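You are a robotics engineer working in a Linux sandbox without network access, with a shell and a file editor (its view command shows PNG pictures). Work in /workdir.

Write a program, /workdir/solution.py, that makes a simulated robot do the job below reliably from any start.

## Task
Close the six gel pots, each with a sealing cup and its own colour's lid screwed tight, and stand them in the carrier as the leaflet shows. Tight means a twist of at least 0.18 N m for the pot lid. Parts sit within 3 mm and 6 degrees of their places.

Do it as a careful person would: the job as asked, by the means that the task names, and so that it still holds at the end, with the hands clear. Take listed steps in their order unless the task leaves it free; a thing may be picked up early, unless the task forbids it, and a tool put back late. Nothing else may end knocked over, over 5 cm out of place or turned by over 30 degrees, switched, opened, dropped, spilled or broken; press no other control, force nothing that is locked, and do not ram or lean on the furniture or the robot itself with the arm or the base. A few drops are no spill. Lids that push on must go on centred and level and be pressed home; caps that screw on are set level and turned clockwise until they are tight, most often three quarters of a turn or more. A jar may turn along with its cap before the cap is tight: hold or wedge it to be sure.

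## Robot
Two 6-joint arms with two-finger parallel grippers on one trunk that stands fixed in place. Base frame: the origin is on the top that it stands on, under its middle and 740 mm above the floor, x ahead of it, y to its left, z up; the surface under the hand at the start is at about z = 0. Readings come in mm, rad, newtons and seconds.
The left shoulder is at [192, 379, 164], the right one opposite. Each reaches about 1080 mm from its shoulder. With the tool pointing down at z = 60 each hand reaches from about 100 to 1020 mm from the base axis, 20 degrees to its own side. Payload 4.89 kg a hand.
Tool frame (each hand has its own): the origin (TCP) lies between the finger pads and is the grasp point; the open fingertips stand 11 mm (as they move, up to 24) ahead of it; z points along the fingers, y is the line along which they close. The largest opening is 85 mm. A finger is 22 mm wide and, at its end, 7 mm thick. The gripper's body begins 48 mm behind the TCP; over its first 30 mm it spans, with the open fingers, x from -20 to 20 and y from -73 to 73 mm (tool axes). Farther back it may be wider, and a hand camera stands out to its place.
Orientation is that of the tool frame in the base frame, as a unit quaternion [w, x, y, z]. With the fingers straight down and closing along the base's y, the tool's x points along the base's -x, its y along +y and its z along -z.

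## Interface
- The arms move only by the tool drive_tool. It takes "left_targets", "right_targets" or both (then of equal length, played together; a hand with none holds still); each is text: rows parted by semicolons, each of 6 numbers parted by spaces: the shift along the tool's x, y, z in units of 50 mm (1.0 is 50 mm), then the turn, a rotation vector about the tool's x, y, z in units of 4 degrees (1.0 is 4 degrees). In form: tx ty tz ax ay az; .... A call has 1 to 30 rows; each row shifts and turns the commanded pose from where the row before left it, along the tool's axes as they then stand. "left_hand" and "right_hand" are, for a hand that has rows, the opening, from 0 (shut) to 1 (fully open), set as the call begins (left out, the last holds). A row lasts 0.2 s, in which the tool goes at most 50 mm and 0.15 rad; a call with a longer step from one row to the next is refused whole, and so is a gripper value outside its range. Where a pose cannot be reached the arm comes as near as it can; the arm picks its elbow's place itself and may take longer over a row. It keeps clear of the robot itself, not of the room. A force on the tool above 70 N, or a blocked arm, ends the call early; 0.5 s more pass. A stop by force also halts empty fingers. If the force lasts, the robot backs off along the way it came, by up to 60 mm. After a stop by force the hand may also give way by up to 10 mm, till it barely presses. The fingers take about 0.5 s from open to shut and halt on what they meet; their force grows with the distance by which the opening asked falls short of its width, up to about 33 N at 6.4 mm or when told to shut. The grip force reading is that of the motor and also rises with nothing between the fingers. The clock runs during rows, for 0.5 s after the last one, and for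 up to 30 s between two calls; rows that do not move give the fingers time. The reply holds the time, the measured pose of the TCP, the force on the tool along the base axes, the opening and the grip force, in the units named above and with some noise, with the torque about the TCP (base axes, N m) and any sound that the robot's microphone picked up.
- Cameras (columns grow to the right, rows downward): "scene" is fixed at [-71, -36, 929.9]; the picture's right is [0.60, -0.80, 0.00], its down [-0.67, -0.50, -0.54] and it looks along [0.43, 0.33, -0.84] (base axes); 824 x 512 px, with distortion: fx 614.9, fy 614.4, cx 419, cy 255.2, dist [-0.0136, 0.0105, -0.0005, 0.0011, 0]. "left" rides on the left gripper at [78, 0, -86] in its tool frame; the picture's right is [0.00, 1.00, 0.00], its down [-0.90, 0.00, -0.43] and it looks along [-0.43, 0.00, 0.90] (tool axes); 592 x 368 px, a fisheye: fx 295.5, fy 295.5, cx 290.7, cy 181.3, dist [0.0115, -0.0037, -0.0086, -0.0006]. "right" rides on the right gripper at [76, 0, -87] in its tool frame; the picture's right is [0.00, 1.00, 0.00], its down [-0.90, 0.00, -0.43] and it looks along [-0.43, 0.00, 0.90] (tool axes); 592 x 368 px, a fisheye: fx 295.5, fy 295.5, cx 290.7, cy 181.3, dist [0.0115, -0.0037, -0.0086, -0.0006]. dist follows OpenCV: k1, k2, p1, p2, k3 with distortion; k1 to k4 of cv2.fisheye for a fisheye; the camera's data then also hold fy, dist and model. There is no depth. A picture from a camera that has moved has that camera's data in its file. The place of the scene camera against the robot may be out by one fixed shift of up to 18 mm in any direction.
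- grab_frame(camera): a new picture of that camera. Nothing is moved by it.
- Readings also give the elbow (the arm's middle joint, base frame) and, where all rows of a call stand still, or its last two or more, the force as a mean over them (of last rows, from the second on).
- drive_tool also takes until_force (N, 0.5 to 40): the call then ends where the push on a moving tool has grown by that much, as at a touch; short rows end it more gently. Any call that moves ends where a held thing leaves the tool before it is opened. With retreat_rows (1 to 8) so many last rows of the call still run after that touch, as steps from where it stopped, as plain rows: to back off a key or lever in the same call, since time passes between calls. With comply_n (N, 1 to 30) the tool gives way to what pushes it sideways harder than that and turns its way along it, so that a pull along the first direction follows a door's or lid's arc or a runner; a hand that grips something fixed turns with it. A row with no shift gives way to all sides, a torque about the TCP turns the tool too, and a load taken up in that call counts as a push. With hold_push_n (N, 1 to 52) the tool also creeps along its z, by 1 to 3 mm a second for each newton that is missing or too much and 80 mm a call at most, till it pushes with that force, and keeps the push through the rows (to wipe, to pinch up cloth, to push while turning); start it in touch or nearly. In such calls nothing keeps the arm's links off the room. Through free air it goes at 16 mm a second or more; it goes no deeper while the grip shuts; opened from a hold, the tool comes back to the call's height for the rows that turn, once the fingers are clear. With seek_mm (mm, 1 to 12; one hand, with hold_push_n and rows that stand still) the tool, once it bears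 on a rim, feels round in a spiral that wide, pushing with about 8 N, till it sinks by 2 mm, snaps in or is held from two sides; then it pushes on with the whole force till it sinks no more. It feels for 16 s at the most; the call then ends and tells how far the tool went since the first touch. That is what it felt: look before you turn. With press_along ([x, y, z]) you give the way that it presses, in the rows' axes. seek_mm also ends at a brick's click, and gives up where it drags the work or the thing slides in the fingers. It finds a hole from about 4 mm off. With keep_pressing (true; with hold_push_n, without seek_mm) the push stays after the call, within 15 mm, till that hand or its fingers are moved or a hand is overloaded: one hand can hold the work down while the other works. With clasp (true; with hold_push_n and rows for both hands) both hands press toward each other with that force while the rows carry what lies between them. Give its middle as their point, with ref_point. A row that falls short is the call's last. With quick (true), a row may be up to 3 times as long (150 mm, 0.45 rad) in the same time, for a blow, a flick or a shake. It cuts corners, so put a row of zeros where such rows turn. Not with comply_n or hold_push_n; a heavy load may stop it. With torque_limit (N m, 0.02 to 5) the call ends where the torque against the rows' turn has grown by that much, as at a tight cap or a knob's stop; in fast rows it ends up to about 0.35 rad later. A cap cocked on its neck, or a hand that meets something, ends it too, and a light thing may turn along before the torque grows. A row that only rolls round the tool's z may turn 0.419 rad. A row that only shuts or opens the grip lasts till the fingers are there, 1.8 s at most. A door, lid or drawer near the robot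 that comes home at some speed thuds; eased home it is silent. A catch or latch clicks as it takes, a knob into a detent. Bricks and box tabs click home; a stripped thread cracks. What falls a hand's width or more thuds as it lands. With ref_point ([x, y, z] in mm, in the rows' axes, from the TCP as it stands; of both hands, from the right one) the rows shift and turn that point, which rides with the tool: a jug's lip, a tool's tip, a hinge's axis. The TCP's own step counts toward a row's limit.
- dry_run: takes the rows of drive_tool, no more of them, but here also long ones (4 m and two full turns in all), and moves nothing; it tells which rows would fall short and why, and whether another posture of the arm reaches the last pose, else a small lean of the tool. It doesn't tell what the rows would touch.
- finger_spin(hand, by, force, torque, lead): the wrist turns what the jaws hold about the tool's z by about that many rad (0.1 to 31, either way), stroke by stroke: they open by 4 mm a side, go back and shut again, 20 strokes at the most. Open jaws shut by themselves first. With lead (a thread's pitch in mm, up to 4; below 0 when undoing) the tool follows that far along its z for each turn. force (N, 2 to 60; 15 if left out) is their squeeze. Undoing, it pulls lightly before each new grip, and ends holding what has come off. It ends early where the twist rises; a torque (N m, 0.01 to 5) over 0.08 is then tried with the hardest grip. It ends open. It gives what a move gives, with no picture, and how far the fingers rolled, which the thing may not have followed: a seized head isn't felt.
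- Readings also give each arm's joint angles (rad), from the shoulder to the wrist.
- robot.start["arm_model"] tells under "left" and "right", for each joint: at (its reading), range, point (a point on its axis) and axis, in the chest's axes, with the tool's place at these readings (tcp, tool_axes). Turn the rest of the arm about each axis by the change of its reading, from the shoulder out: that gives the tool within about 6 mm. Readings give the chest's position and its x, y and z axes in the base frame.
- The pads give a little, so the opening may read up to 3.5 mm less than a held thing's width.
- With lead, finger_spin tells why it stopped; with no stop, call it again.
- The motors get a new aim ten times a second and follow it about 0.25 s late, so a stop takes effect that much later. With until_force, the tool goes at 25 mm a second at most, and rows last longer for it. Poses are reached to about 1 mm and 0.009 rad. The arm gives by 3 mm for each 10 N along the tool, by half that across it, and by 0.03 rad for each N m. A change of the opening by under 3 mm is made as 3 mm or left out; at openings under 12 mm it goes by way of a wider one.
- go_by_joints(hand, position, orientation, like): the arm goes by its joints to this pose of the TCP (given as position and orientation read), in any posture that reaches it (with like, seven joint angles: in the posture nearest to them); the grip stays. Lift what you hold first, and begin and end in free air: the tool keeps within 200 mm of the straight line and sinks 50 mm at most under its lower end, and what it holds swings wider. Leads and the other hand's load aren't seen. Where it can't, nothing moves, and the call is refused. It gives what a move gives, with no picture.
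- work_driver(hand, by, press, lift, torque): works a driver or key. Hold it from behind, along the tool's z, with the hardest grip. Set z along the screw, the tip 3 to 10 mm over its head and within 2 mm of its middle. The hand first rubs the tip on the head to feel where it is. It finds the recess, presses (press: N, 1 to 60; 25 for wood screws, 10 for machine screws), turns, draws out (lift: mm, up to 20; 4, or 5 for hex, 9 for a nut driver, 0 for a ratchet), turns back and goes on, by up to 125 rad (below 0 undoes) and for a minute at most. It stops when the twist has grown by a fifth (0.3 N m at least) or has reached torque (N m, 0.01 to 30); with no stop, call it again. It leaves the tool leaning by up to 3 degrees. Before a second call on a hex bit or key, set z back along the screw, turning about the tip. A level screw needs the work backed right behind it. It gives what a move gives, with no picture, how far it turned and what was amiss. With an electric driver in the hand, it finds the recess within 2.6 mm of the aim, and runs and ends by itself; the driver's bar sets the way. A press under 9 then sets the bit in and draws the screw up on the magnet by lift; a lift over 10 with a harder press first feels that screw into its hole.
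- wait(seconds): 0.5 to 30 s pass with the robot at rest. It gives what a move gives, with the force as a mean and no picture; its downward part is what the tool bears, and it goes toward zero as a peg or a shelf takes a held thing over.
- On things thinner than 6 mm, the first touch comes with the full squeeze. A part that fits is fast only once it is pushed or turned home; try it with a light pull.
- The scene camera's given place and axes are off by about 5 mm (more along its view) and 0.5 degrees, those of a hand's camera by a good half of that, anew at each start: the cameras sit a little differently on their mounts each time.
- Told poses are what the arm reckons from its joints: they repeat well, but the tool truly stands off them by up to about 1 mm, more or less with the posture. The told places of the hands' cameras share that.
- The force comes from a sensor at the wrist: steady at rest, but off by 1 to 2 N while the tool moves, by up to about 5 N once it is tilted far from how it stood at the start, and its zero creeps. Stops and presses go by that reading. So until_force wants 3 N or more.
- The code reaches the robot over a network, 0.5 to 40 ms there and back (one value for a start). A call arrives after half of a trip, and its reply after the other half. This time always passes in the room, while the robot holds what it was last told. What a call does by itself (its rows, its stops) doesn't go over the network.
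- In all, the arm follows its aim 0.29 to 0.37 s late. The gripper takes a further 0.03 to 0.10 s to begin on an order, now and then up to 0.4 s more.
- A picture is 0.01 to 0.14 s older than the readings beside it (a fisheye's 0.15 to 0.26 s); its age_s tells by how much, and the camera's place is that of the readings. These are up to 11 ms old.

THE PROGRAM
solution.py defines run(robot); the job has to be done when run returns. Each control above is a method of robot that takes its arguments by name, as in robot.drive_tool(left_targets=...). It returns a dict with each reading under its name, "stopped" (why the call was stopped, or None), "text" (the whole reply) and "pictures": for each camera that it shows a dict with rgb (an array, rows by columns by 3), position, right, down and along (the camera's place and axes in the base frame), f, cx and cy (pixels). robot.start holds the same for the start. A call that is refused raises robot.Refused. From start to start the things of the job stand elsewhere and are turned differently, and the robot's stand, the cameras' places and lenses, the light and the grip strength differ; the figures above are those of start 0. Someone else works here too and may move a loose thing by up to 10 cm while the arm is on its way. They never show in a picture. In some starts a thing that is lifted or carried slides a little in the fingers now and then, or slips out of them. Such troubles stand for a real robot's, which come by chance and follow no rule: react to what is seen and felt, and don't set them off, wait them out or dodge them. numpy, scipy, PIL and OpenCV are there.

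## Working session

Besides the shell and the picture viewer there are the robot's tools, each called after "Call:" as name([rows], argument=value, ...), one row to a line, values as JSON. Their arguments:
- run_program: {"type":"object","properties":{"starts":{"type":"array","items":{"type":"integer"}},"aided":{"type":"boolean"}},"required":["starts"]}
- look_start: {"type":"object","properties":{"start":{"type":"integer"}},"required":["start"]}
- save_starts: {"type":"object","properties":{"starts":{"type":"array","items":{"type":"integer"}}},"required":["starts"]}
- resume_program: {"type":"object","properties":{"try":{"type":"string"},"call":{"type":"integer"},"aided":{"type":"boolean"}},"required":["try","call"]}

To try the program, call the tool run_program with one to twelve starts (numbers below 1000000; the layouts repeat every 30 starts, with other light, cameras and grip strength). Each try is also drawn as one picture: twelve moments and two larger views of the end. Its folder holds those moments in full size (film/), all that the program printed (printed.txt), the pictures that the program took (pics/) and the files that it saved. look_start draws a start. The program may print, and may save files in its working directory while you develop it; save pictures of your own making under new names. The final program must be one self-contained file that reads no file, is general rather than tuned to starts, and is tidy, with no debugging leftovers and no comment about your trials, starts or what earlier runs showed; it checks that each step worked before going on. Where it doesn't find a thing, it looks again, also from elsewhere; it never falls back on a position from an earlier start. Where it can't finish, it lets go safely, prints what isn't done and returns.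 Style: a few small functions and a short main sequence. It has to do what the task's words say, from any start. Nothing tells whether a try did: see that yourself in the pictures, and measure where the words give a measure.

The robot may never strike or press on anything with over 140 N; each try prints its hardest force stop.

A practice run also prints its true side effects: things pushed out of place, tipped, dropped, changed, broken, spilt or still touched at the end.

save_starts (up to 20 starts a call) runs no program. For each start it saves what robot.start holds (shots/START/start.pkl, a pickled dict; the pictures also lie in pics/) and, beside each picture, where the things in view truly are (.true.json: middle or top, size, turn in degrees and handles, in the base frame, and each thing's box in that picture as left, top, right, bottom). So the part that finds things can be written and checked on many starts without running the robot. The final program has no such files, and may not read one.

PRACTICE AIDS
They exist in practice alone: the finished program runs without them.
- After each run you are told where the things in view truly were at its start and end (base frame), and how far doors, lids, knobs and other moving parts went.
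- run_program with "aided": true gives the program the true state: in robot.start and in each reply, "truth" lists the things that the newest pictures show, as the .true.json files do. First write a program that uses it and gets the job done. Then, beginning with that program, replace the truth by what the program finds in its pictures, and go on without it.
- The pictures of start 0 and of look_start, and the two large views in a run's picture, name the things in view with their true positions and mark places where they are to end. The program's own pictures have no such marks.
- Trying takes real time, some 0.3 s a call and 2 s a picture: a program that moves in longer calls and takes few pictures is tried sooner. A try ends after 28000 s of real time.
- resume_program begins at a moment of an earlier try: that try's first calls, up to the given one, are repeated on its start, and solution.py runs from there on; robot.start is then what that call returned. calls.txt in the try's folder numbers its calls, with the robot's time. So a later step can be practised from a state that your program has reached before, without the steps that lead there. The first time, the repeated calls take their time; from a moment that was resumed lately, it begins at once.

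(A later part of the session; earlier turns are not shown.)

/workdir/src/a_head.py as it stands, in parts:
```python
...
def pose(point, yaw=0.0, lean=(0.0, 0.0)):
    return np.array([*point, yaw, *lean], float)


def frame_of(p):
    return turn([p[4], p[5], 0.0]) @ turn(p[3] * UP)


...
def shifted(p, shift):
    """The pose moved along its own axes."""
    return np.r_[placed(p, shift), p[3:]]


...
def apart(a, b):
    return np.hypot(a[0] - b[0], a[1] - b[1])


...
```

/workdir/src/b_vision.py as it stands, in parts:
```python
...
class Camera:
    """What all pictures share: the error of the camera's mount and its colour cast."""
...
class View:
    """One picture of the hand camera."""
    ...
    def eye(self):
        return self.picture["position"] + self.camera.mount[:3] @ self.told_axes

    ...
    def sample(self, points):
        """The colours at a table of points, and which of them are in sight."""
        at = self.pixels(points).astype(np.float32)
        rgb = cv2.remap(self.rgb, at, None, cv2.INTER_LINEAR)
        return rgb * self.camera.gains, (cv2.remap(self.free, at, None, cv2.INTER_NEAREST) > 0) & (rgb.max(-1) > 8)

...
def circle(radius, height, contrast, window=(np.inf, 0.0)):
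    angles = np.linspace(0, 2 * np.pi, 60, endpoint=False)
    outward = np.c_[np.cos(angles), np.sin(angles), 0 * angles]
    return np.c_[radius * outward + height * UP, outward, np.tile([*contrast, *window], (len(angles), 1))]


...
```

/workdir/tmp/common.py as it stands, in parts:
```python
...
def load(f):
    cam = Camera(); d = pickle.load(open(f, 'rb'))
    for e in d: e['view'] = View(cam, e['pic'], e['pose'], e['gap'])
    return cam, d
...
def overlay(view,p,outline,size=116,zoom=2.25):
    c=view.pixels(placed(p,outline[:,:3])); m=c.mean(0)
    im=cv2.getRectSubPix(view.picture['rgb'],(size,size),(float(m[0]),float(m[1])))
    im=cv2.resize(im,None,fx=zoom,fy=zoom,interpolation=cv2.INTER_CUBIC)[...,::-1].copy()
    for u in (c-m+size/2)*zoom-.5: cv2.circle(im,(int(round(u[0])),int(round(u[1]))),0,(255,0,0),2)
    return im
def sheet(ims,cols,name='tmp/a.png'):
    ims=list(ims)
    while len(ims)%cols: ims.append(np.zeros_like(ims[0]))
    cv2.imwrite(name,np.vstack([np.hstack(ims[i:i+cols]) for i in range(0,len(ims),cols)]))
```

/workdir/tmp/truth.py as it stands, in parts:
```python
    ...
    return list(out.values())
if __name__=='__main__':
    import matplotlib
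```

```bash
cd /workdir && short(){ sed -e 's/): the force on the tool changed by as muc.*/F/' -e 's/d*): it sank.*/SANK/' -e 's/stopped in row . (left hand): the held thing left the tool; the commanded pose is now the measured one/LEFT/' -e 's/d*): the torque grew by the amount/TQ/' "$@" | cut -c1-170; }; short runs/020_start3/log.txt | grep -v "twist"
```

```text
calib [369.4 300.5  24.   -0. ] 1.0 [ 1.1  1.3 -3.2] [-0.1  0.4 -0.8]
survey [6, 6, 6]
grasp lime pot [375.5 480.1   8.1] [0. 0.] att [-45.   0.   0.] 0.96 pot[375. 480.  26.]
  seat lime pot in the far row [415.  301.2] -hole [-0.4  0.2] shares 0.97 1.0 
  in hand [-0.1  1.2  2. ] 0.75 free [1.4 2.6 0.9] [ 2.6 -1. ] 0.92
    true pot[458. 301.  88.] expected [457.5 300.9  88.1] 49.6
  lowered [-1.   0.4  0. ] [0.  0.3 0.3] dF
grasp peach pot [489.9 475.2   9. ] [0. 0.] att [0. 0. 0.] 0.94 pot[490. 475.  26.]
  seat peach pot in the far row [415.  378.7] -hole [-0.4  0. ] shares 0.97 0.95 
  in hand [0.2 0.6 1.5] 0.7 free [-0.2  2.1  1.9] [2.3 0.2] 1.0
    true pot[458. 379.  89.] expected [457.9 379.1  88.5] 50.0
  lowered [0.5 0.1 0. ] [0.4 0.1 0.1] dF
grasp peach pot [375.2 549.9   8.6] [0. 0.] att [-45.   0.   0.] 0.96 pot[375. 550.  26.]
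  seat peach pot in the near row [337.3 379. ] -hole [-0.4  0.1] shares 0.96 0.92 
  in hand [-0.3  0.3  2.6] 0.87 free [-4.2  0.6  6.3] [0.3 1.7] 0.97
    true pot[380. 379.  88.] expected [379.4 378.8  88.2] 49.2
  lowered [-0.5  0.5  7.2] [ 0.4 -0.5 -0.2] F
  sought [-0.4  0.4  0.1] [ 0.2 -0.4  0.3] SANK
grasp plum pot [450.5 550.1   8. ] [0. 0.] att [0. 0. 0.] 0.98 pot[450. 550.  26.]
  seat plum pot in the far row [415.1 223.1] -hole [-0.3  0.1] shares 0.98 0.97 
  in hand [-3.4  0.2  5.4] 0.89 free [-3.8  0.4  5.9] [ 1.  -0.1] 0.84
    true pot[457. 222.  87.] expected [457.4 222.3  87.2] 50.0
  lowered [ 0.4 -0.6  0. ] [0.4 0.  0.1] dF
grasp plum pot [376.3 620.3   7.1] [0. 0.] att [0. 0. 0.] 1.0 pot[375. 620.  26.]
  !stop LEFT [376.2 620.9  88.8] 0.0
  seat plum pot in the near row [337.2 223.1] -hole [-0.2  0.1] shares 1.0 0.98 
  DROPPED [378.6 223.6 105.7] 0.0 [('pot', [416.0, 378.0, 32.0], 0), ('cup', [242.0, 445.0, 12.0], 0), ('pot', [337.0, 379.0, 32.0], 0), ('cup', [221.0, 77.0, 12.0], 0), 
survey [2, 6, 6]
grasp lime pot [391.7 726.7  -0.1] [0. 0.] att [0. 0. 0.] 0.96 pot[391. 727.  18.]
  seat lime pot in the near row [337.2 301.3] -hole [-0.4  0.1] shares 0.95 0.9 
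  in hand [-0.9  0.9  2.1] 0.92 free [-3.3  0.9  4.4] [-0.1  1.1] 0.89
    true pot[381. 301.  89.] expected [381.3 301.1  88.8] 49.6
  lowered [0.2 0.4 0.4] [ 0.4  0.1 -0.2] dF
grasp plum pot [376.3 617.9   6.5] [0. 0.] att [0. 0. 0.] 1.0 pot[375. 618.  26.]
  !stop LEFT [376.1 617.8  88.2] 0.0
  seat plum pot in the near row [337.6 222.8] -hole [-0.1  0.2] shares 1.0 1.0 
  DROPPED [379.3 223.2 106.7] 0.0 [('pot', [416.0, 378.0, 32.0], 0), ('cup', [242.0, 445.0, 12.0], 0), ('pot', [337.0, 379.0, 32.0], 0), ('cup', [221.0, 77.0, 12.0], 0), 
survey [1, 6, 6]
grasp plum pot [377.4 612.7   6.1] [0. 0.] att [0. 0. 0.] 0.24 
  not there or out of reach None
  not there or out of reach None
survey [1, 6, 6]
  not there or out of reach None
survey [1, 6, 6]
  not there or out of reach None
survey [1, 6, 6]
  not there or out of reach None
survey [1, 6, 6]
grasp plum pot [316.8 572.    5.8] [0. 0.] att [-45.   0.   0.] 0.98 pot[315. 573.  26.]
  seat plum pot in the near row [337.1 223.1] -hole [-0.3  0.2] shares 0.95 0.97 
  in hand [-1.9  1.1  2.3] 0.57 free [-2.6  1.4  3. ] [0.1 0. ] 0.62
    true pot[378. 222.  88.] expected [379.7 222.4  87.6] 50.0
  lowered [ 0.2  0.3 -0.3] [-0.2  0.   0.1] dF
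grasp white cup [230.4 159.5   8.3] [0. 0.] att [0. 0. 0.] 1.0 cup[230. 159.  12.]
  seat lime pot in the far row [414.  302.3] -hole [-1.3  1.7] shares 1.0 0.78 pot[414. 300.  32.]
  in hand [0.8 0.3 0.1] 0.99 free [ 1.1  0.2 -0.3] [-0.8 -0.4] 0.98
    true cup[458. 300.  83.] expected [458.1 300.5  83.1] 45.2
  lowered [-0.3  0.   5. ] [ 0.1 -0.3 -0.6] F
  sought [ 1.6 -3.3  2.1] [0.  1.1 0.2] SANK
  cup touch [ 0.1 -0.2  0.1] 34.8
    pressed 15 [-1.7  0.5 13.5] [ 0.5  0.1 -0.7] 35.6
grasp white cup [221.4  77.6   8.1] [0. 0.] att [0. 0. 0.] 1.0 cup[221.  77.  12.]
  seat lime pot in the near row [337.  302.6] -hole [-0.5  1.9] shares 0.97 0.81 pot[337. 301.  32.]
  in hand [0.5 0.2 0.5] 0.92 free [0.9 0.2 0. ] [-0.2 -0.7] 0.92
    true cup[377. 302.  84.]t1 expected [377.4 301.9  83.4] 45.2
  lowered [ 0.1 -0.3  4.9] [ 0.1 -0.1 -0.3] F
  cup touch [ 1.  -0.8  4.9] 35.6
    pressed 15 [-1.7  1.7 13.1] [ 1.3 -0.5  2.5] 31.6
    pressed 24 [-2.9  0.1 22.9] [ 1.8 -0.5 -0.3] 31.6
    pressed 33 [-2.1  0.1 33. ] [ 2.2 -0.3 -0.6] 32.5
  !stop LEFT [336.4 302.5  88. ] 34.8
grasp white cup [238.6  -6.4   8.2] [0. 0.] att [0. 0. 0.] 1.0 cup[238.  -7.  12.]
  seat plum pot in the far row [415.3 224.3] -hole [-0.4  1.5] shares 1.0 0.76 pot[415. 222.  32.]
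  in hand [1.5 0.5 0.1] 0.99 free [ 1.6  0.4 -0. ] [-0.7 -0.2] 0.99
    true cup[455. 222.  85.]t1 expected [454.9 222.5  84.2] 44.8
  lowered [ 0.1 -0.4  5.3] [-0.5 -0.5 -0.2] F
  sought [-1.8 -0.3  2. ] [1.3 3.6 7.8] 
  cup touch [0.3 0.8 4.8] 35.2
    pressed 15 [-2.6  0.6 13.5] [0.7 0.7 4.4] 35.6
    pressed 24 [-0.2  0.9 22.7] [1.1 1.  1.2] 33.2
    pressed 33 [-1.6  0.7 31.3] [ 1.2  0.9 -1.2] 33.5
  !stop LEFT [414.4 226.1  86.4] 34.8
grasp white cup [242.8 445.1   8.3] [0. 0.] att [-7.2  1.7 13.9] 1.0 cup[242. 445.  12.]
  set down white cup [341.6 481.3] [ 0.6  0.1 -0.1] 45.2
grasp white cup [342.  481.4   8. ] [0. 0.] att [0. 0. 0.] 1.0 cup[341. 481.  12.]
  seat plum pot in the near row [335.8 224.5] -hole [-1.9  1.7] shares 0.97 0.78 pot[336. 222.  32.]
  in hand [ 0.1  0.4 -0.1] 0.9 free [ 0.2  0.5 -0.2] [ 0.3 -0.1] 0.9
    true cup[379. 224.  83.]t1 expected [379.7 224.1  82.8] 44.8
  lowered [ 0.  -0.8  5.2] [ 0.2 -0.5  0. ] F
  sought [ 2.2 -4.3  1.8] [-0.7  0.6  0.4] SANK
  cup touch [-0.2 -0.   1.8] 35.2
    pressed 15 [-2.7  0.3 13.6] [ 0.   0.1 -0.8] 35.6
    pressed 24 [-2.   2.6 22.5] [ 0.1  0.4 -0.6] 32.8
  !stop LEFT [334.5 224.9  88.5] 35.2
grasp white cup [231.9 565.    7.6] [0. 0.] att [10.1 -2.5 13.8] 1.0 cup[231. 565.  12.]
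  set down white cup [342.1 570.8] [-0.1  1.1 -0.3] 45.2
grasp white cup [342.1 571.7   7.2] [0. 0.] att [0. 0. 0.] 1.0 cup[341. 572.  12.]
  seat peach pot in the far row [413.3 379.8] -hole [-2.3  1. ] shares 0.83 0.52 pot[416. 378.  32.]
  in hand [-0.4  0.5  0. ] 1.0 free [-0.2  0.5 -0.2] [ 0.  -0.4] 1.0
    true cup[458. 378.  85.] expected [458.9 377.9  84.4] 44.4
  lowered [0.5 0.2 6.5] [ 0.  -0.9 -0.6] F
  sought [ 2.4 -3.4  2.5] [0.  0.6 0.7] SANK
  cup touch [-0.4 -0.3 -0.4] 35.2
    pressed 15 [-2.8  0.  14. ] [ 0.1 -0.1 -0.8] 35.6
grasp white cup [269.6 667.7   6.2] [-17.7   0.5] att [90.  0.  0.] 1.0 cup[269. 669.   9.]t17
  set down white cup [341.3 601.4] [0.5 0.5 1.1] 44.4
grasp white cup [342.8 602.    8. ] [0. 0.] att [0. 0. 0.] 1.0 cup[342. 602.  12.]
  seat peach pot in the near row [334.9 380.3] -hole [-3.1  1.4] shares 0.88 0.52 pot[338. 379.  32.]
  in hand [0.2 0.3 0.3] 0.88 free [ 0.6  0.3 -0.1] [-0.1 -0.8] 0.88
    true cup[379. 380.  84.]t1 expected [379.7 380.1  83.3] 44.8
  lowered [ 0.5 -0.1  3.8] [-0.3 -0.9  0.3] F
  cup touch [-0.2  0.2  7.6] 35.6
    pressed 15 [-0.9  4.  17.7] [-0.1  3.1  6.1] 33.2
    pressed 24 [-1.8  4.8 22.8] [0.2 4.2 4.9] 34.4
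    pressed 33 [-3.2  2.7 33.7] [0.1 5.2 1.1] 35.2
    pressed 42 [-4.9 -0.7 41.7] [-0.5  2.5 -8.4] 42.4
  !stop LEFT [331.8 382.2  80.3] 34.0
grasp plum lid [375.6 120.3   7.7] [0. 0.] att [-45.   0.   0.] 1.0 
  seat plum pot in the far row [416.2 221.5] -hole [ 0.3 -1.2] shares 0.85 1.0 pot[415. 221.  32.] cup[416. 221.  47.]
  in hand [ 0.2  0.6 -0.1] 0.95 free [-0.1  0.5  0.2] [-0.8  0.4] 0.97
    true  expected [456.  222.3  88.4] 52.0
  lowered [ 0.8 -0.2  4.8] [-0.3 -0.6  0.6] F
  sought [-1.5  0.8 -0.3] [-3.4 -5.9  9.3] 
grasp lime lid [455.3 131.6   7.7] [0. 0.] att [-37.5   0.    0. ] 1.0 lid[455. 131.  15.]
  seat lime pot in the far row [418.  298.1] -hole [ 1.3 -0.9] shares 0.93 1.0 pot[417. 298.  32.] cup[417. 298.  47.]
  in hand [ 0.2  0.1 -0. ] 1.0 free [-0.2  0.1  0.4] [-0.4  0.4] 0.97
    true lid[459. 301.  88.] expected [459.  300.8  87.9] 52.4
  lowered [-0.3 -0.3  5. ] [-0.5 -0.8  0.5] F
  sought [-3.5 -1.9  0.6] [-1.9 -1.1  1.5] SANK
grasp lime lid [376.   50.3   8. ] [0. 0.] att [-45.   0.   0.] 1.0 lid[376.  50.  15.]
  seat lime pot in the near row [341.8 300.1] -hole [1.5 0.8] shares 0.89 1.0 cup[341. 299.  47.] pot[341. 299.  32.]
  in hand [ 0.2  0.6 -0.2] 0.95 free [-0.1  0.6  0.2] [-0.8  0.5] 0.97
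    true lid[380. 300.  88.] expected [380.3 299.6  87.7] 52.0
  lowered [-0.1  0.4  5.3] [-0.6 -0.5  1. ] F
  sought [-2.3 -2.7  0.3] [-0.6 -0.2  0.5] SANK
grasp peach lid [450.6  50.7   8.6] [0. 0.] att [0. 0. 0.] 1.0 lid[451.  50.  15.]
  seat peach pot in the far row [422.2 376.8] -hole [ 1.5 -0.4] shares 0.79 1.0 pot[421. 376.  32.] cup[422. 376.  47.]
  in hand [0.1 0.3 1.2] 0.97 free [0.5 0.3 0.8] [-0.4 -0.5] 1.0
    true lid[462. 376.  89.] expected [461.9 376.3  88.3] 52.0
  lowered [-0.2 -0.2  3.7] [-0.2 -1.   0.4] F
  sought [-0.4  0.5 -1. ] [-0.6  0.   0.6] SANK
grasp peach lid [376.3 -19.3   8. ] [0. 0.] att [0. 0. 0.] 1.0 lid[376. -20.  15.]
  seat peach pot in the near row [343.5 377.7] -hole [-0.9 -0.6] shares 0.82 0.38 pot[343. 377.  32.] cup[329. 375.  54.]
  in hand [0.1 0.8 0.4] 0.95 free [-0.1  0.8  0.6] [-0.7  0.1] 0.97
    true lid[384. 378.  88.] expected [383.6 377.7  88. ] 52.4
  set down peach lid [378.3 479.7] [ 0.1  0.2 -0.8] 52.0
grasp peach lid [379.2 479.8   8.2] [0. 0.] att [0. 0. 0.] 0.98 lid[379. 480.  15.]
  seat peach pot in the near row [343.6 377.9] -hole [-0.6 -0.3] shares 0.82 0.37 pot[343. 377.  32.] cup[329. 375.  54.]
  in hand [-0.7  0.5  0.6] 1.0 free [-0.8  0.5  0.8] [0.2 0.1] 1.0
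    true lid[385. 378.  89.] expected [385.8 377.9  88.4] 52.0
  set down peach lid [393.2 479.3] [ 0.9 -0.4 -0.2] 52.0
grasp peach lid [393.7 479.1   8.4] [0. 0.] att [0. 0. 0.] 0.98 lid[394. 479.  15.]
  seat peach pot in the near row [343.9 377.7] -hole [-0.4 -0.4] shares 0.81 0.37 pot[343. 377.  32.] cup[329. 375.  54.]
  in hand [-0.6  0.5  0.4] 1.0 free [-0.5  0.5  0.3] [-0.2 -0.2] 1.0
    true lid[387. 378.  88.] expected [387.3 377.8  88.1] 52.0
  set down peach lid [393.2 479.2] [0.5 0.2 0.1] 52.0
grasp peach lid [393.3 479.7   8.1] [0. 0.] att [0. 0. 0.] 0.98 lid[393. 479.  15.]
  seat peach pot in the near row [344. 378.] -hole [-0.5 -0.6] shares 0.81 0.37 pot[343. 377.  32.] cup[329. 375.  54.]
  in hand [-0.3  0.7  0.8] 0.97 free [-0.3  0.6  0.8] [-0.3 -0.3] 0.97
    true lid[387. 378.  88.] expected [387.2 377.7  88.3] 52.0
  set down peach lid [393.4 479.6] [ 0.5 -0.   0. ] 52.0
grasp peach lid [394.  479.7   8.2] [0. 0.] att [0. 0. 0.] 1.0 lid[394. 480.  15.]
  seat peach pot in the near row [343.7 377.9] -hole [-0.8 -0.5] shares 0.81 0.38 pot[343. 377.  32.] cup[329. 375.  54.]
  in hand [-0.1  0.6  0.6] 1.0 free [-0.3  0.6  0.8] [-0.3  0.1] 1.0
    true lid[385. 378.  88.] expected [384.7 377.9  87.9] 52.0
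  set down peach lid [393.5 479.5] [ 0.5 -0.1  0.2] 52.0
grasp peach lid [394.2 479.5   8.1] [0. 0.] att [0. 0. 0.] 1.0 lid[394. 479.  15.]
  seat peach pot in the near row [343.7 377.8] -hole [-0.7 -0.5] shares 0.81 0.37 pot[343. 377.  32.] cup[329. 375.  54.]
  in hand [-0.2  0.6  0.5] 0.97 free [-0.2  0.6  0.6] [-0.4 -0.2] 0.97
    true lid[386. 378.  89.] expected [385.9 377.8  89. ] 51.6
  set down peach lid [393.3 479.4] [0.8 0.3 0. ] 51.6
grasp peach lid [394.4 480.1   8.1] [0. 0.] att [0. 0. 0.] 1.0 lid[394. 480.  15.]
  seat peach pot in the near row [343.5 377.9] -hole [-0.8 -0.5] shares 0.81 0.38 pot[343. 377.  32.] cup[329. 375.  54.]
  in hand [0.6 0.7 0. ] 1.0 free [0.2 0.7 0.5] [-0.1  0.5] 0.97
    true lid[386. 378.  89.]t1 expected [385.6 378.3  89.1] 52.0
  set down peach lid [393.2 479.5] [ 0.3 -0.   0. ] 52.0
grasp peach lid [394.  479.7   8.3] [0. 0.] att [0. 0. 0.] 1.0 lid[394. 480.  15.]
  seat peach pot in the near row [343.6 377.6] -hole [-0.8 -0.7] shares 0.81 0.38 pot[343. 377.  32.] cup[329. 375.  54.]
  in hand [-0.1  0.5  0.8] 1.0 free [0.2 0.4 0.5] [ 0.1 -0.4] 0.97
    true lid[388. 378.  88.] expected [387.3 378.2  87.7] 52.0
  set down peach lid [393.3 479.3] [ 0.7 -0.2  0.2] 52.0
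```

```bash
cd /workdir && cat > tmp/short.sh <<'E'
#!/bin/bash
sed -e 's/d*): the force on the tool changed by as muc.*/F/' -e 's/d*): it sank.*/SANK/' -e 's/stopped in row . (left hand): the held thing left the tool; the commanded pose is now the measured one/LEFT/' -e 's/d*): the torque grew by the amount/TQ/' -e 's/  */ /g' "$@" | cut -c1-170
E
chmod +x tmp/short.sh; tmp/short.sh runs/020_start14/log.txt | grep -vE "true|in hand" | awk '/white cup/{f=1} f' | head -42; echo ======; tmp/short.sh runs/020_start23/log.txt | grep -vE "true|in hand" | awk '/white cup/{f=1} f' | head -36
```

```text
grasp white cup [223.5 185.6 8. ] [0. 0.] att [0. 0. 0.] 1.0 cup[223. 185. 12.]
 seat lime pot in the far row [412.2 301.1] -hole [-3.3 0.2] shares 1.0 0.59 pot[415. 300. 32.]
 lowered [ 0.8 -0.5 3.8] [0. 0.7 1.7] F
 cup touch [0.5 0.3 1.8] 35.5
 pressed 15 [-2.1 6.1 14.5] [ 0.6 1.1 -0.4] 34.4
 pressed 24 [-1.3 0.8 22.7] [ 0.5 1.6 -0.5] 32.9
 !stop LEFT [410.8 302.7 87.5] 35.2
grasp white cup [293.4 -38.6 8.1] [0. 0.] att [0. 0. 0.] 1.0 cup[293. -39. 12.]
 seat lime pot in the near row [334.6 301.3] -hole [-3.2 0.4] shares 0.97 0.52 pot[338. 300. 32.]
 lowered [0.5 0.6 6.6] [-0.6 0.6 -0.2] F
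 sought [ 1.5 -3. 3. ] [-0.3 1. 0.4] SANK
 cup touch [0.3 0.6 0.2] 35.5
 pressed 15 [-1.6 2.1 15.4] [ 0.6 0.9 -0. ] 33.1
 !stop LEFT [333.9 302. 88.1] 35.2
grasp white cup [201.4 -8.7 8.2] [0. 0.] att [0. 0. 0.] 1.0 cup[201. -9. 12.]
 seat plum pot in the far row [412.5 223. ] -hole [-2.9 -0. ] shares 1.0 0.47 pot[415. 223. 32.]
 set down white cup [461.7 480.6] [-0. -0.4 0.1] 44.4
grasp white cup [462.1 480.6 7.6] [0. 0.] att [0. 0. 0.] 1.0 cup[461. 480. 12.]
 seat plum pot in the far row [412.2 223.2] -hole [-3.1 0.4] shares 1.0 0.46 pot[415. 223. 32.]
 set down white cup [461.7 480.3] [ 1.4 0.4 -1.3] 43.9
grasp white cup [463.3 480.8 7.8] [0. 0.] att [0. 0. 0.] 1.0 cup[463. 480. 12.]
 seat plum pot in the far row [412.3 223.2] -hole [-3.1 0.3] shares 1.0 0.47 pot[415. 223. 32.]
 set down white cup [461.7 480.5] [-1.1 0.6 0.2] 43.9
grasp white cup [460.5 481.5 8. ] [0. 0.] att [0. 0. 0.] 1.0 cup[460. 481. 12.]
 seat plum pot in the far row [412.6 222.3] -hole [-3. -0.] shares 1.0 0.45 pot[415. 223. 32.]
 set down white cup [461.5 480. ] [ 0.1 -0.3 -0.3] 43.9
grasp white cup [461.7 480.2 8. ] [0. 0.] att [0. 0. 0.] 1.0 cup[461. 480. 12.]
 seat plum pot in the far row [412.8 222.8] -hole [-2.9 -0.1] shares 1.0 0.44 pot[415. 223. 32.]
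 set down white cup [461.7 480.5] [ 0.6 0.4 -0.2] 43.9
grasp white cup [462.3 481.3 8. ] [0. 0.] att [0. 0. 0.] 1.0 cup[461. 481. 12.]
 seat plum pot in the far row [412.3 223.8] -hole [-3.2 0.8] shares 1.0 0.49 pot[415. 223. 32.]
 set down white cup [461.7 480.6] [0. 0. 0.4] 43.9
grasp white cup [461.7 481.4 8.1] [0. 0.] att [0. 0. 0.] 1.0 cup[461. 481. 12.]
 seat plum pot in the far row [412.3 223.1] -hole [-3.1 0.3] shares 1.0 0.46 pot[415. 223. 32.]
 set down white cup [461.7 480.4] [ 0.7 0.7 -0.2] 43.9
grasp white cup [462.2 481.5 8. ] [0. 0.] att [0. 0. 0.] 1.0 cup[462. 481. 12.]
 seat plum pot in the far row [412.3 223.5] -hole [-3.3 1. ] shares 1.0 0.48 pot[415. 223. 32.]
 set down white cup [461.7 480.1] [0.6 0.4 0. ] 43.9
======
grasp white cup [227.9 183.1 8.1] [0. 0.] att [0. 0. 0.] 1.0 cup[227. 182. 12.]
 seat lime pot in the far row [411.8 301.9] -hole [-3.8 0.3] shares 1.0 0.53 pot[415. 300. 32.]
 set down white cup [459.8 481.5] [-0.7 -0.1 -0.1] 45.7
grasp white cup [459.3 482.9 8. ] [0. 0.] att [0. 0. 0.] 1.0 cup[459. 481. 12.]
 seat lime pot in the far row [413.5 301.5] -hole [-2.2 -0. ] shares 1.0 0.44 pot[415. 300. 32.]
 set down white cup [460. 481.5] [-0.3 -0.1 -0.1] 45.7
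grasp white cup [459.5 482.5 8. ] [0. 0.] att [0. 0. 0.] 1.0 cup[459. 481. 12.]
 seat lime pot in the far row [412. 302.5] -hole [-3.9 0.6] shares 1.0 0.6 pot[415. 300. 32.]
 set down white cup [460. 481.9] [0.8 0.5 0.1] 45.4
grasp white cup [460.9 483.3 8.1] [0. 0.] att [0. 0. 0.] 1.0 cup[460. 482. 12.]
 seat lime pot in the far row [413.9 301.3] -hole [-1.8 -0.5] shares 1.0 0.59 pot[415. 300. 32.]
 lowered [ 0.9 -0.2 2.8] [ 0.4 -0.5 -0.1] F
 cup touch [-0.1 -0.4 3.5] 35.6
 pressed 15 [-2.9 -0.1 13.2] [ 0.1 -0.3 2.6] 36.0
 pressed 24 [-2.3 -0.1 23.7] [ 0.6 -0.1 1.4] 32.8
 pressed 33 [-1.8 -0.3 33.7] [ 1.1 -0.1 -0.1] 33.5
 pressed 42 [-1.3 -0.3 41. ] [ 1.2 -0.6 -0.3] 34.6
 !stop LEFT [412.1 300.8 87. ] 34.9
grasp white cup [229.5 34.1 8.8] [0. 0.] att [0. 0. 0.] 1.0 cup[229. 33. 12.]
 seat lime pot in the near row [334. 301.8] -hole [-3.9 0.3] shares 0.97 0.5 pot[336. 300. 32.]
 set down white cup [385.1 481.5] [-0. 0.2 0. ] 43.9
grasp white cup [385.4 483. 7.9] [0. 0.] att [0. 0. 0.] 1.0 cup[385. 481. 12.]
 seat lime pot in the near row [335.5 303.1] -hole [-2.1 1.6] shares 0.97 0.67 pot[336. 300. 32.]
 lowered [ 0.6 -0.6 4.6] [ 0.4 -0.3 0.3] F
 cup touch [0.5 0.3 5.3] 35.3
 pressed 15 [-0.3 -0.4 13.2] [0.6 0.5 4.8] 36.0
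 pressed 24 [-2.5 0.1 24. ] [ 1.5 -0.1 2.6] 33.1
 pressed 33 [-1.4 -0.3 32.5] [ 1.8 0.1 -0.1] 33.8
 pressed 42 [-3.1 -0.1 41.2] [ 2.1 0.1 -0.4] 34.6
 !stop LEFT [333.8 303. 87.2] 35.3
grasp white cup [298.9 4. 8.1] [0. 0.] att [0. 0. 0.] 1.0 cup[298. 3. 12.]
 seat plum pot in the far row [412.9 224.1] -hole [-3.2 0.6] shares 1.0 0.53 pot[416. 223. 32.]
 lowered [ 0.7 -0.4 4.7] [ 0.1 -0.2 0.3] F
 cup touch [ 0.4 -0.3 7.7] 34.9
 pressed 15 [-0.9 -0.3 13.7] [ 0.5 -0.1 6.5] 35.6
 pressed 24 [-1.2 1.8 22.9] [1.5 0.2 5.9] 33.8
```

```bash
cd /workdir && cat > tmp/h2.py <<'E'
import sys,pickle,glob; sys.path.insert(0,'/workdir')
import numpy as np, solution as S
for f in sorted(glob.glob(sys.argv[1]+'*/held.pkl')):
    R=pickle.load(open(f,'rb')); n=0
    for r in R:
        if r['tag']!='arrived': continue
        n+=1
        exp=S.shifted(r['pose'],r['offset']); K=dict(pot=S.POT,cup=S.CUP,lid=S.LID)[r['kind']]
        mid=exp[:3]+K.height/2*S.UP
        ts=[t for t in r['truth'] if 'centre' in t and np.linalg.norm(np.array(t['centre'])-mid)<25]
        for t in ts:
            d=np.array(t['centre'])-mid
            if np.abs(d).max()>1.7 or t['tilt']>2: print(f[9:-9],n,r['kind'],r['colour'],round(r['gap'],1),d,t['tilt'])
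E
python tmp/h2.py runs/020
```

```text
start14 10 cup white 43.9 [-1.   0.3  2.8] 4
start16 5 pot plum 49.7 [-1.9  0.1  0.6] 1
start21 2 pot peach 49.5 [2.  0.2 0.6] 1
start21 3 pot peach 50.0 [ 2.  -0.7 -0. ] 1
start21 4 pot plum 49.5 [ 2.1 -0.6 -0.2] 0
start21 7 cup white 44.0 [2.2 0.4 0.4] 0
start21 9 cup white 44.5 [ 2.5 -0.1  0.3] 1
start21 13 cup white 44.0 [ 1.7 -0.3  0.4] 1
start21 14 cup white 44.0 [2.1 0.3 0.1] 0
start21 22 cup white 44.8 [ 2.2  0.2 -0.2] 0
start21 27 lid peach 52.5 [ 2.6 -0.4 -0.1] 0
start21 28 lid peach 52.5 [ 2.7 -0.4 -0.5] 0
start26 3 pot plum 49.6 [-1.7 -0.6 -0.2] 0
start26 6 pot plum 49.6 [-2.1 -0.  -0.3] 1
start26 9 cup white 45.1 [-1.9 -0.4 -0.1] 1
start3 6 pot plum 50.0 [-1.7 -0.4  0.4] 0
start5 22 lid peach 52.5 [ 1.9 -0.2 -0.5] 0
start9 2 pot peach 49.2 [1.8 0.2 0.3] 0
start9 8 cup white 45.6 [2.1 0.4 0.1] 0
start9 12 cup white 44.8 [ 2.  -0.2 -0.1] 1
start9 19 lid lime 52.0 [ 2.1 -0.5  0.1] 0
start9 21 lid peach 52.4 [ 2.4  0.4 -0.4] 1
```

```bash
cd /workdir && cat > tmp/h3.py <<'E'
import sys,pickle,glob; sys.path.insert(0,'/workdir')
import numpy as np, solution as S
for f in sorted(glob.glob(sys.argv[1]+'*/held.pkl')):
    R=pickle.load(open(f,'rb')); n=0; last=None; G=[];D=[]
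    for r in R:
        K=dict(pot=S.POT,cup=S.CUP,lid=S.LID)[r['kind']]
        exp=S.shifted(r['pose'],r['offset']); mid=exp[:3]+K.height/2*S.UP
        ts=[t for t in r['truth'] if 'centre' in t and t['name'][-3:]==r['kind'] and np.linalg.norm(np.array(t['centre'])-mid)<25]
        d=(np.array(ts[0]['centre'])-mid)@S.frame_of(r['pose']) if ts else None
        if r['tag']=='gripped': last=d; continue
        n+=1
        if d is not None and last is not None:
            G.append(last);D.append(d-last)
            if np.abs(d-last).max()>1.5: print('   ',n,r['kind'],r['colour'],last,d-last,ts[0]['tilt'])
    print(f[9:-9],'at grip',np.mean(G,0),np.std(G,0),'change',np.mean(D,0),np.std(D,0))
E
python tmp/h3.py runs/020; grep -h calib runs/020*/log.txt
```

```text
start1 at grip [-0.5 -0.   0.1] [0.5 0.4 0.2] change [ 0.   0.2 -0. ] [0.4 0.6 0.3]
start10 at grip [ 0.4 -0.1  0.1] [0.3 0.2 0.2] change [ 0.1  0.  -0.1] [0.4 0.4 0.4]
    10 cup white [-1.1  0.3  0. ] [ 0.2 -0.1  2.8] 4
start14 at grip [-0.4  0.  -0. ] [0.4 0.3 0. ] change [-0.1  0.1  0.3] [0.4 0.5 0.7]
start16 at grip [-1.   0.   0.1] [0.3 0.4 0.2] change [ 0.2 -0.3 -0.1] [0.4 0.4 0.3]
    1 pot lime [-1.5 -1.1 -0. ] [ 0.4  1.6 -0. ] 0
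start2 at grip [-0.8  0.1  0.2] [0.7 0.6 0.3] change [ 0.2  0.3 -0.1] [0.4 0.7 0.4]
start21 at grip [1.6 0.1 0.1] [0.5 0.3 0.2] change [ 0.  -0.2  0. ] [0.5 0.5 0.4]
start23 at grip [-0.7 -0.2  0. ] [0.3 0.3 0. ] change [0.  0.1 0.1] [0.4 0.4 0.3]
start24 at grip [-0.   0.1  0.1] [0.4 0.5 0.2] change [ 0.2 -0.2 -0.1] [0.4 0.5 0.4]
start26 at grip [-1.1 -0.4  0.1] [0.4 0.3 0.2] change [-0.  -0.1 -0.1] [0.5 0.3 0.4]
start3 at grip [-0.2  0.   0.2] [0.6 0.4 0.2] change [ 0.1 -0.1 -0. ] [0.4 0.5 0.5]
start5 at grip [ 0.3 -0.2  0.1] [0.7 0.3 0.2] change [-0.  -0.1  0. ] [0.6 0.5 0.5]
start9 at grip [ 1.5 -0.1  0.1] [0.4 0.3 0.2] change [0.  0.  0.1] [0.4 0.4 0.3]
calib [369.5 298.9  24.   -0. ] 1.0 [-2.  -0.6  0.5] [ 0.1 -0.5 -0.1]
calib [368.6 200.2  24.    0. ] 1.0 [-0.9  0.9 -0. ] [0.1 0.2 0.2]
calib [369.6 300.8  24.   -0. ] 1.0 [ 2.9 -0.5 -4.2] [-0.1  0.4 -0.9]
calib [369.9 300.2  24.   -0. ] 1.0 [-1.   4.4  6.4] [ 0.1  0.1 -0.1]
calib [369.8 298.5  24.   -0. ] 1.0 [-1.5  1.3  2.9] [ 0.2  0.6 -0.6]
calib [367.3 299.9  24.   -0. ] 1.0 [ 1.8 -0.3  4.7] [-0.3  0.4 -0.4]
calib [369.9 301.5  24.   -0. ] 1.0 [-0.5  0.1 -0.6] [ 0.2 -0.2  0.2]
calib [368.9 300.7  24.   -0. ] 1.0 [2.1 1.7 0. ] [ 0.3  0.1 -1.1]
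calib [370.2 299.7  24.   -0. ] 1.0 [-0.2 -3.5 -2.3] [-0.1  0.6 -0.4]
calib [369.4 300.5  24.   -0. ] 1.0 [ 1.1  1.3 -3.2] [-0.1  0.4 -0.8]
calib [368.7 299.   24.   -0. ] 1.0 [1.8 1.1 0.3] [ 0.2  0.1 -1.5]
calib [367.6 300.3  24.   -0. ] 1.0 [1.4 1.9 1.1] [ 0.2  0.6 -1.2]
```

```bash
cd /workdir && cat > tmp/seat.py <<'E'
from common import *
def arrivals(pattern='runs/0[12][09]*/held.pkl'):
    for f in sorted(glob.glob(pattern)):
        for r in pickle.load(open(f,'rb')):
            cam=Camera(); cam.mount=r['mount'].copy(); cam.gains=r['gains']
            r['view']=View(cam,r['pic'],r['pose'],r['gap']); r['run']=f[5:-9]
            yield r
def true_at(r,name,xy,rad=12):
    ts=[t for t in r['truth'] if 'centre' in t and t['name'].endswith(name) and apart(t['centre'],xy)<rad]
    return ts[0] if ts else None
if __name__=='__main__':
    ims=[]; seen={}
    for r in arrivals():
        if r['tag']!='arrived' or r['kind']!='cup': continue
        t=true_at(r,'pot',r['pose'][:2]-(42,0))
        if not t: continue
        key=(r['run'],t['name'])
        if key in seen or r['run'][-2:] not in ('t3','14','23','21','t5','26'): continue
        seen[key]=1
        p=pose(np.array(t['centre'])-(0,0,18))
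        im=overlay(r['view'],p,circle(23,18,(0,0,0))[:1].repeat(2,0)*[0,0,1,0,0,0,0,0,0,0,0],size=150,zoom=1.7)
        ims.append(im)
    sheet(ims,6)
E
PYTHONPATH=tmp python tmp/seat.py
```

```text
Traceback (most recent call last):
  File "/workdir/tmp/seat.py", line 1, in <module>
    from common import *
  File "/workdir/tmp/common.py", line 4, in <module>
    exec(''.join(open(f).read() for f in sorted(glob.glob('src/[a-c]_*.py'))))
    ~~~~^^^^^^^^^^^^^^^^^^^^^^^^^^^^^^^^^^^^^^^^^^^^^^^^^^^^^^^^^^^^^^^^^^^^^^
  File "<string>", line 9, in <module>
ModuleNotFoundError: No module named 'cv2'
```

View /workdir/tmp/a.png

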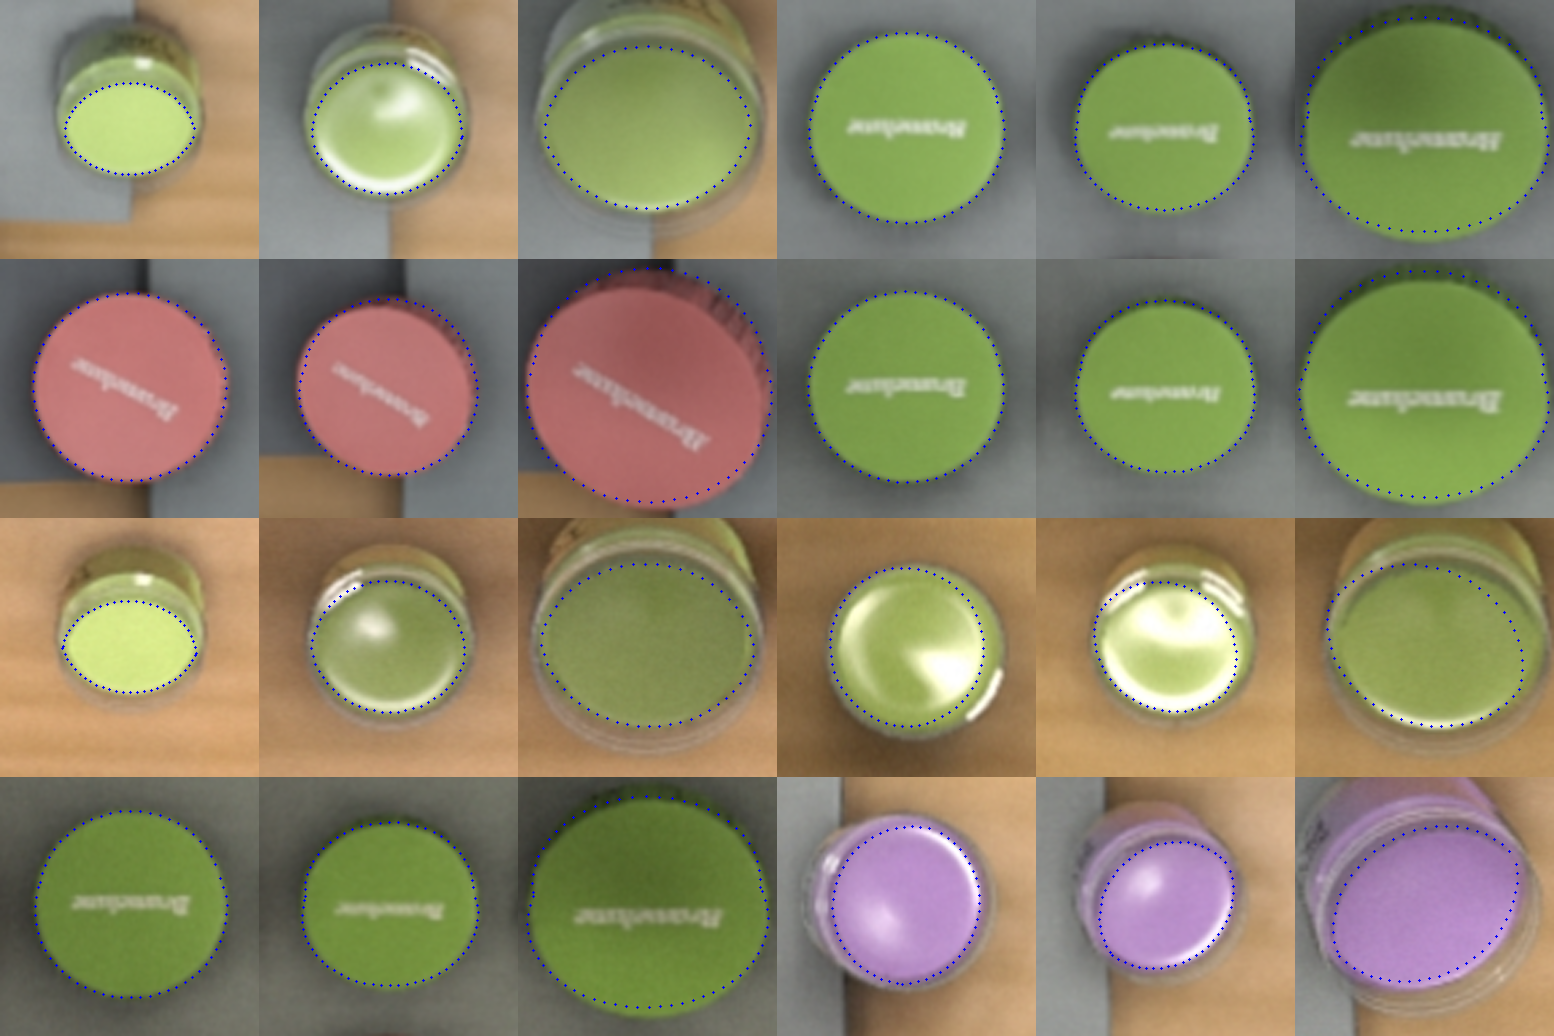

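```bash
cd /workdir && python tmp/seat.py
```

```text
/workdir/tmp/seat.py:21: RuntimeWarning: invalid value encountered in multiply
  im=overlay(r['view'],p,circle(23,18,(0,0,0))[:1].repeat(2,0)*[0,0,1,0,0,0,0,0,0,0,0],size=150,zoom=1.7)
```

View /workdir/tmp/a.png

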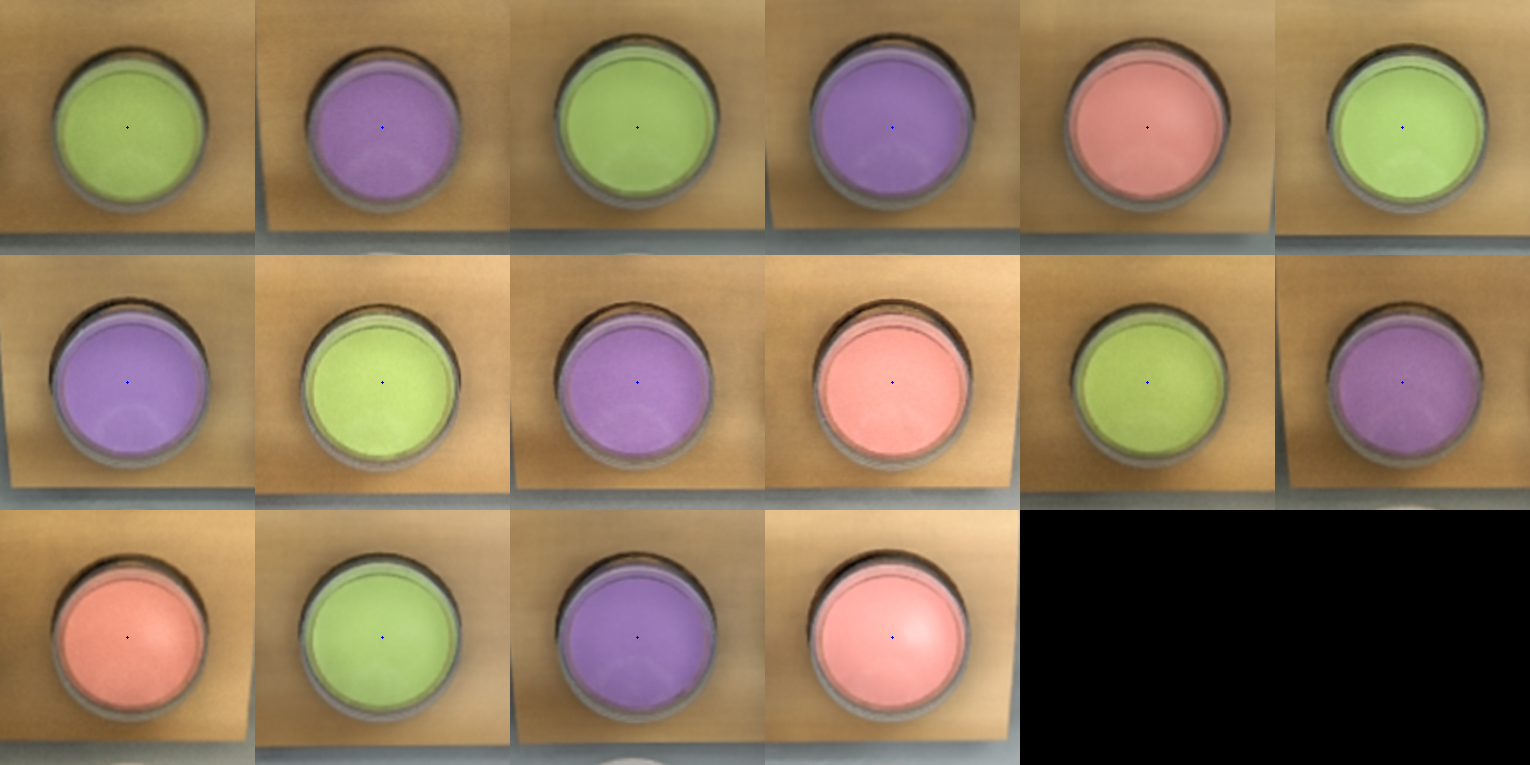

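```bash
cd /workdir && cat > tmp/seat2.py <<'E'
from seat import *
ims=[]; seen={}
g=np.arange(-34,34.01,0.2); grid=np.stack(np.meshgrid(-g,-g,[0.0],indexing='ij'),-1)[:,:,0]
for r in arrivals():
    if r['tag']!='arrived' or r['kind']!='cup': continue
    t=true_at(r,'pot',r['pose'][:2]-(42,0))
    if not t: continue
    key=(r['run'],t['name'])
    if key in seen or r['run'][-2:] not in ('t3','14','t5','t0'): continue
    seen[key]=1
    c=np.array(t['centre'])+(0,0,18)
    rgb,_=r['view'].sample(grid+c)
    im=np.clip(rgb*1.1,0,255).astype(np.uint8)[...,::-1].copy()
    for rad in (21,23,25):
        for a in np.arange(0,6.28,np.pi/6): cv2.circle(im,(int(round(170+rad*5*np.cos(a))),int(round(170+rad*5*np.sin(a)))),1,(255,0,0),-1)
    ims.append(im); eye=r['view'].eye()-c
print(eye)
sheet(ims,4)
E
python tmp/seat2.py
```

```text
[-32.72  -0.57 142.3 ]
```

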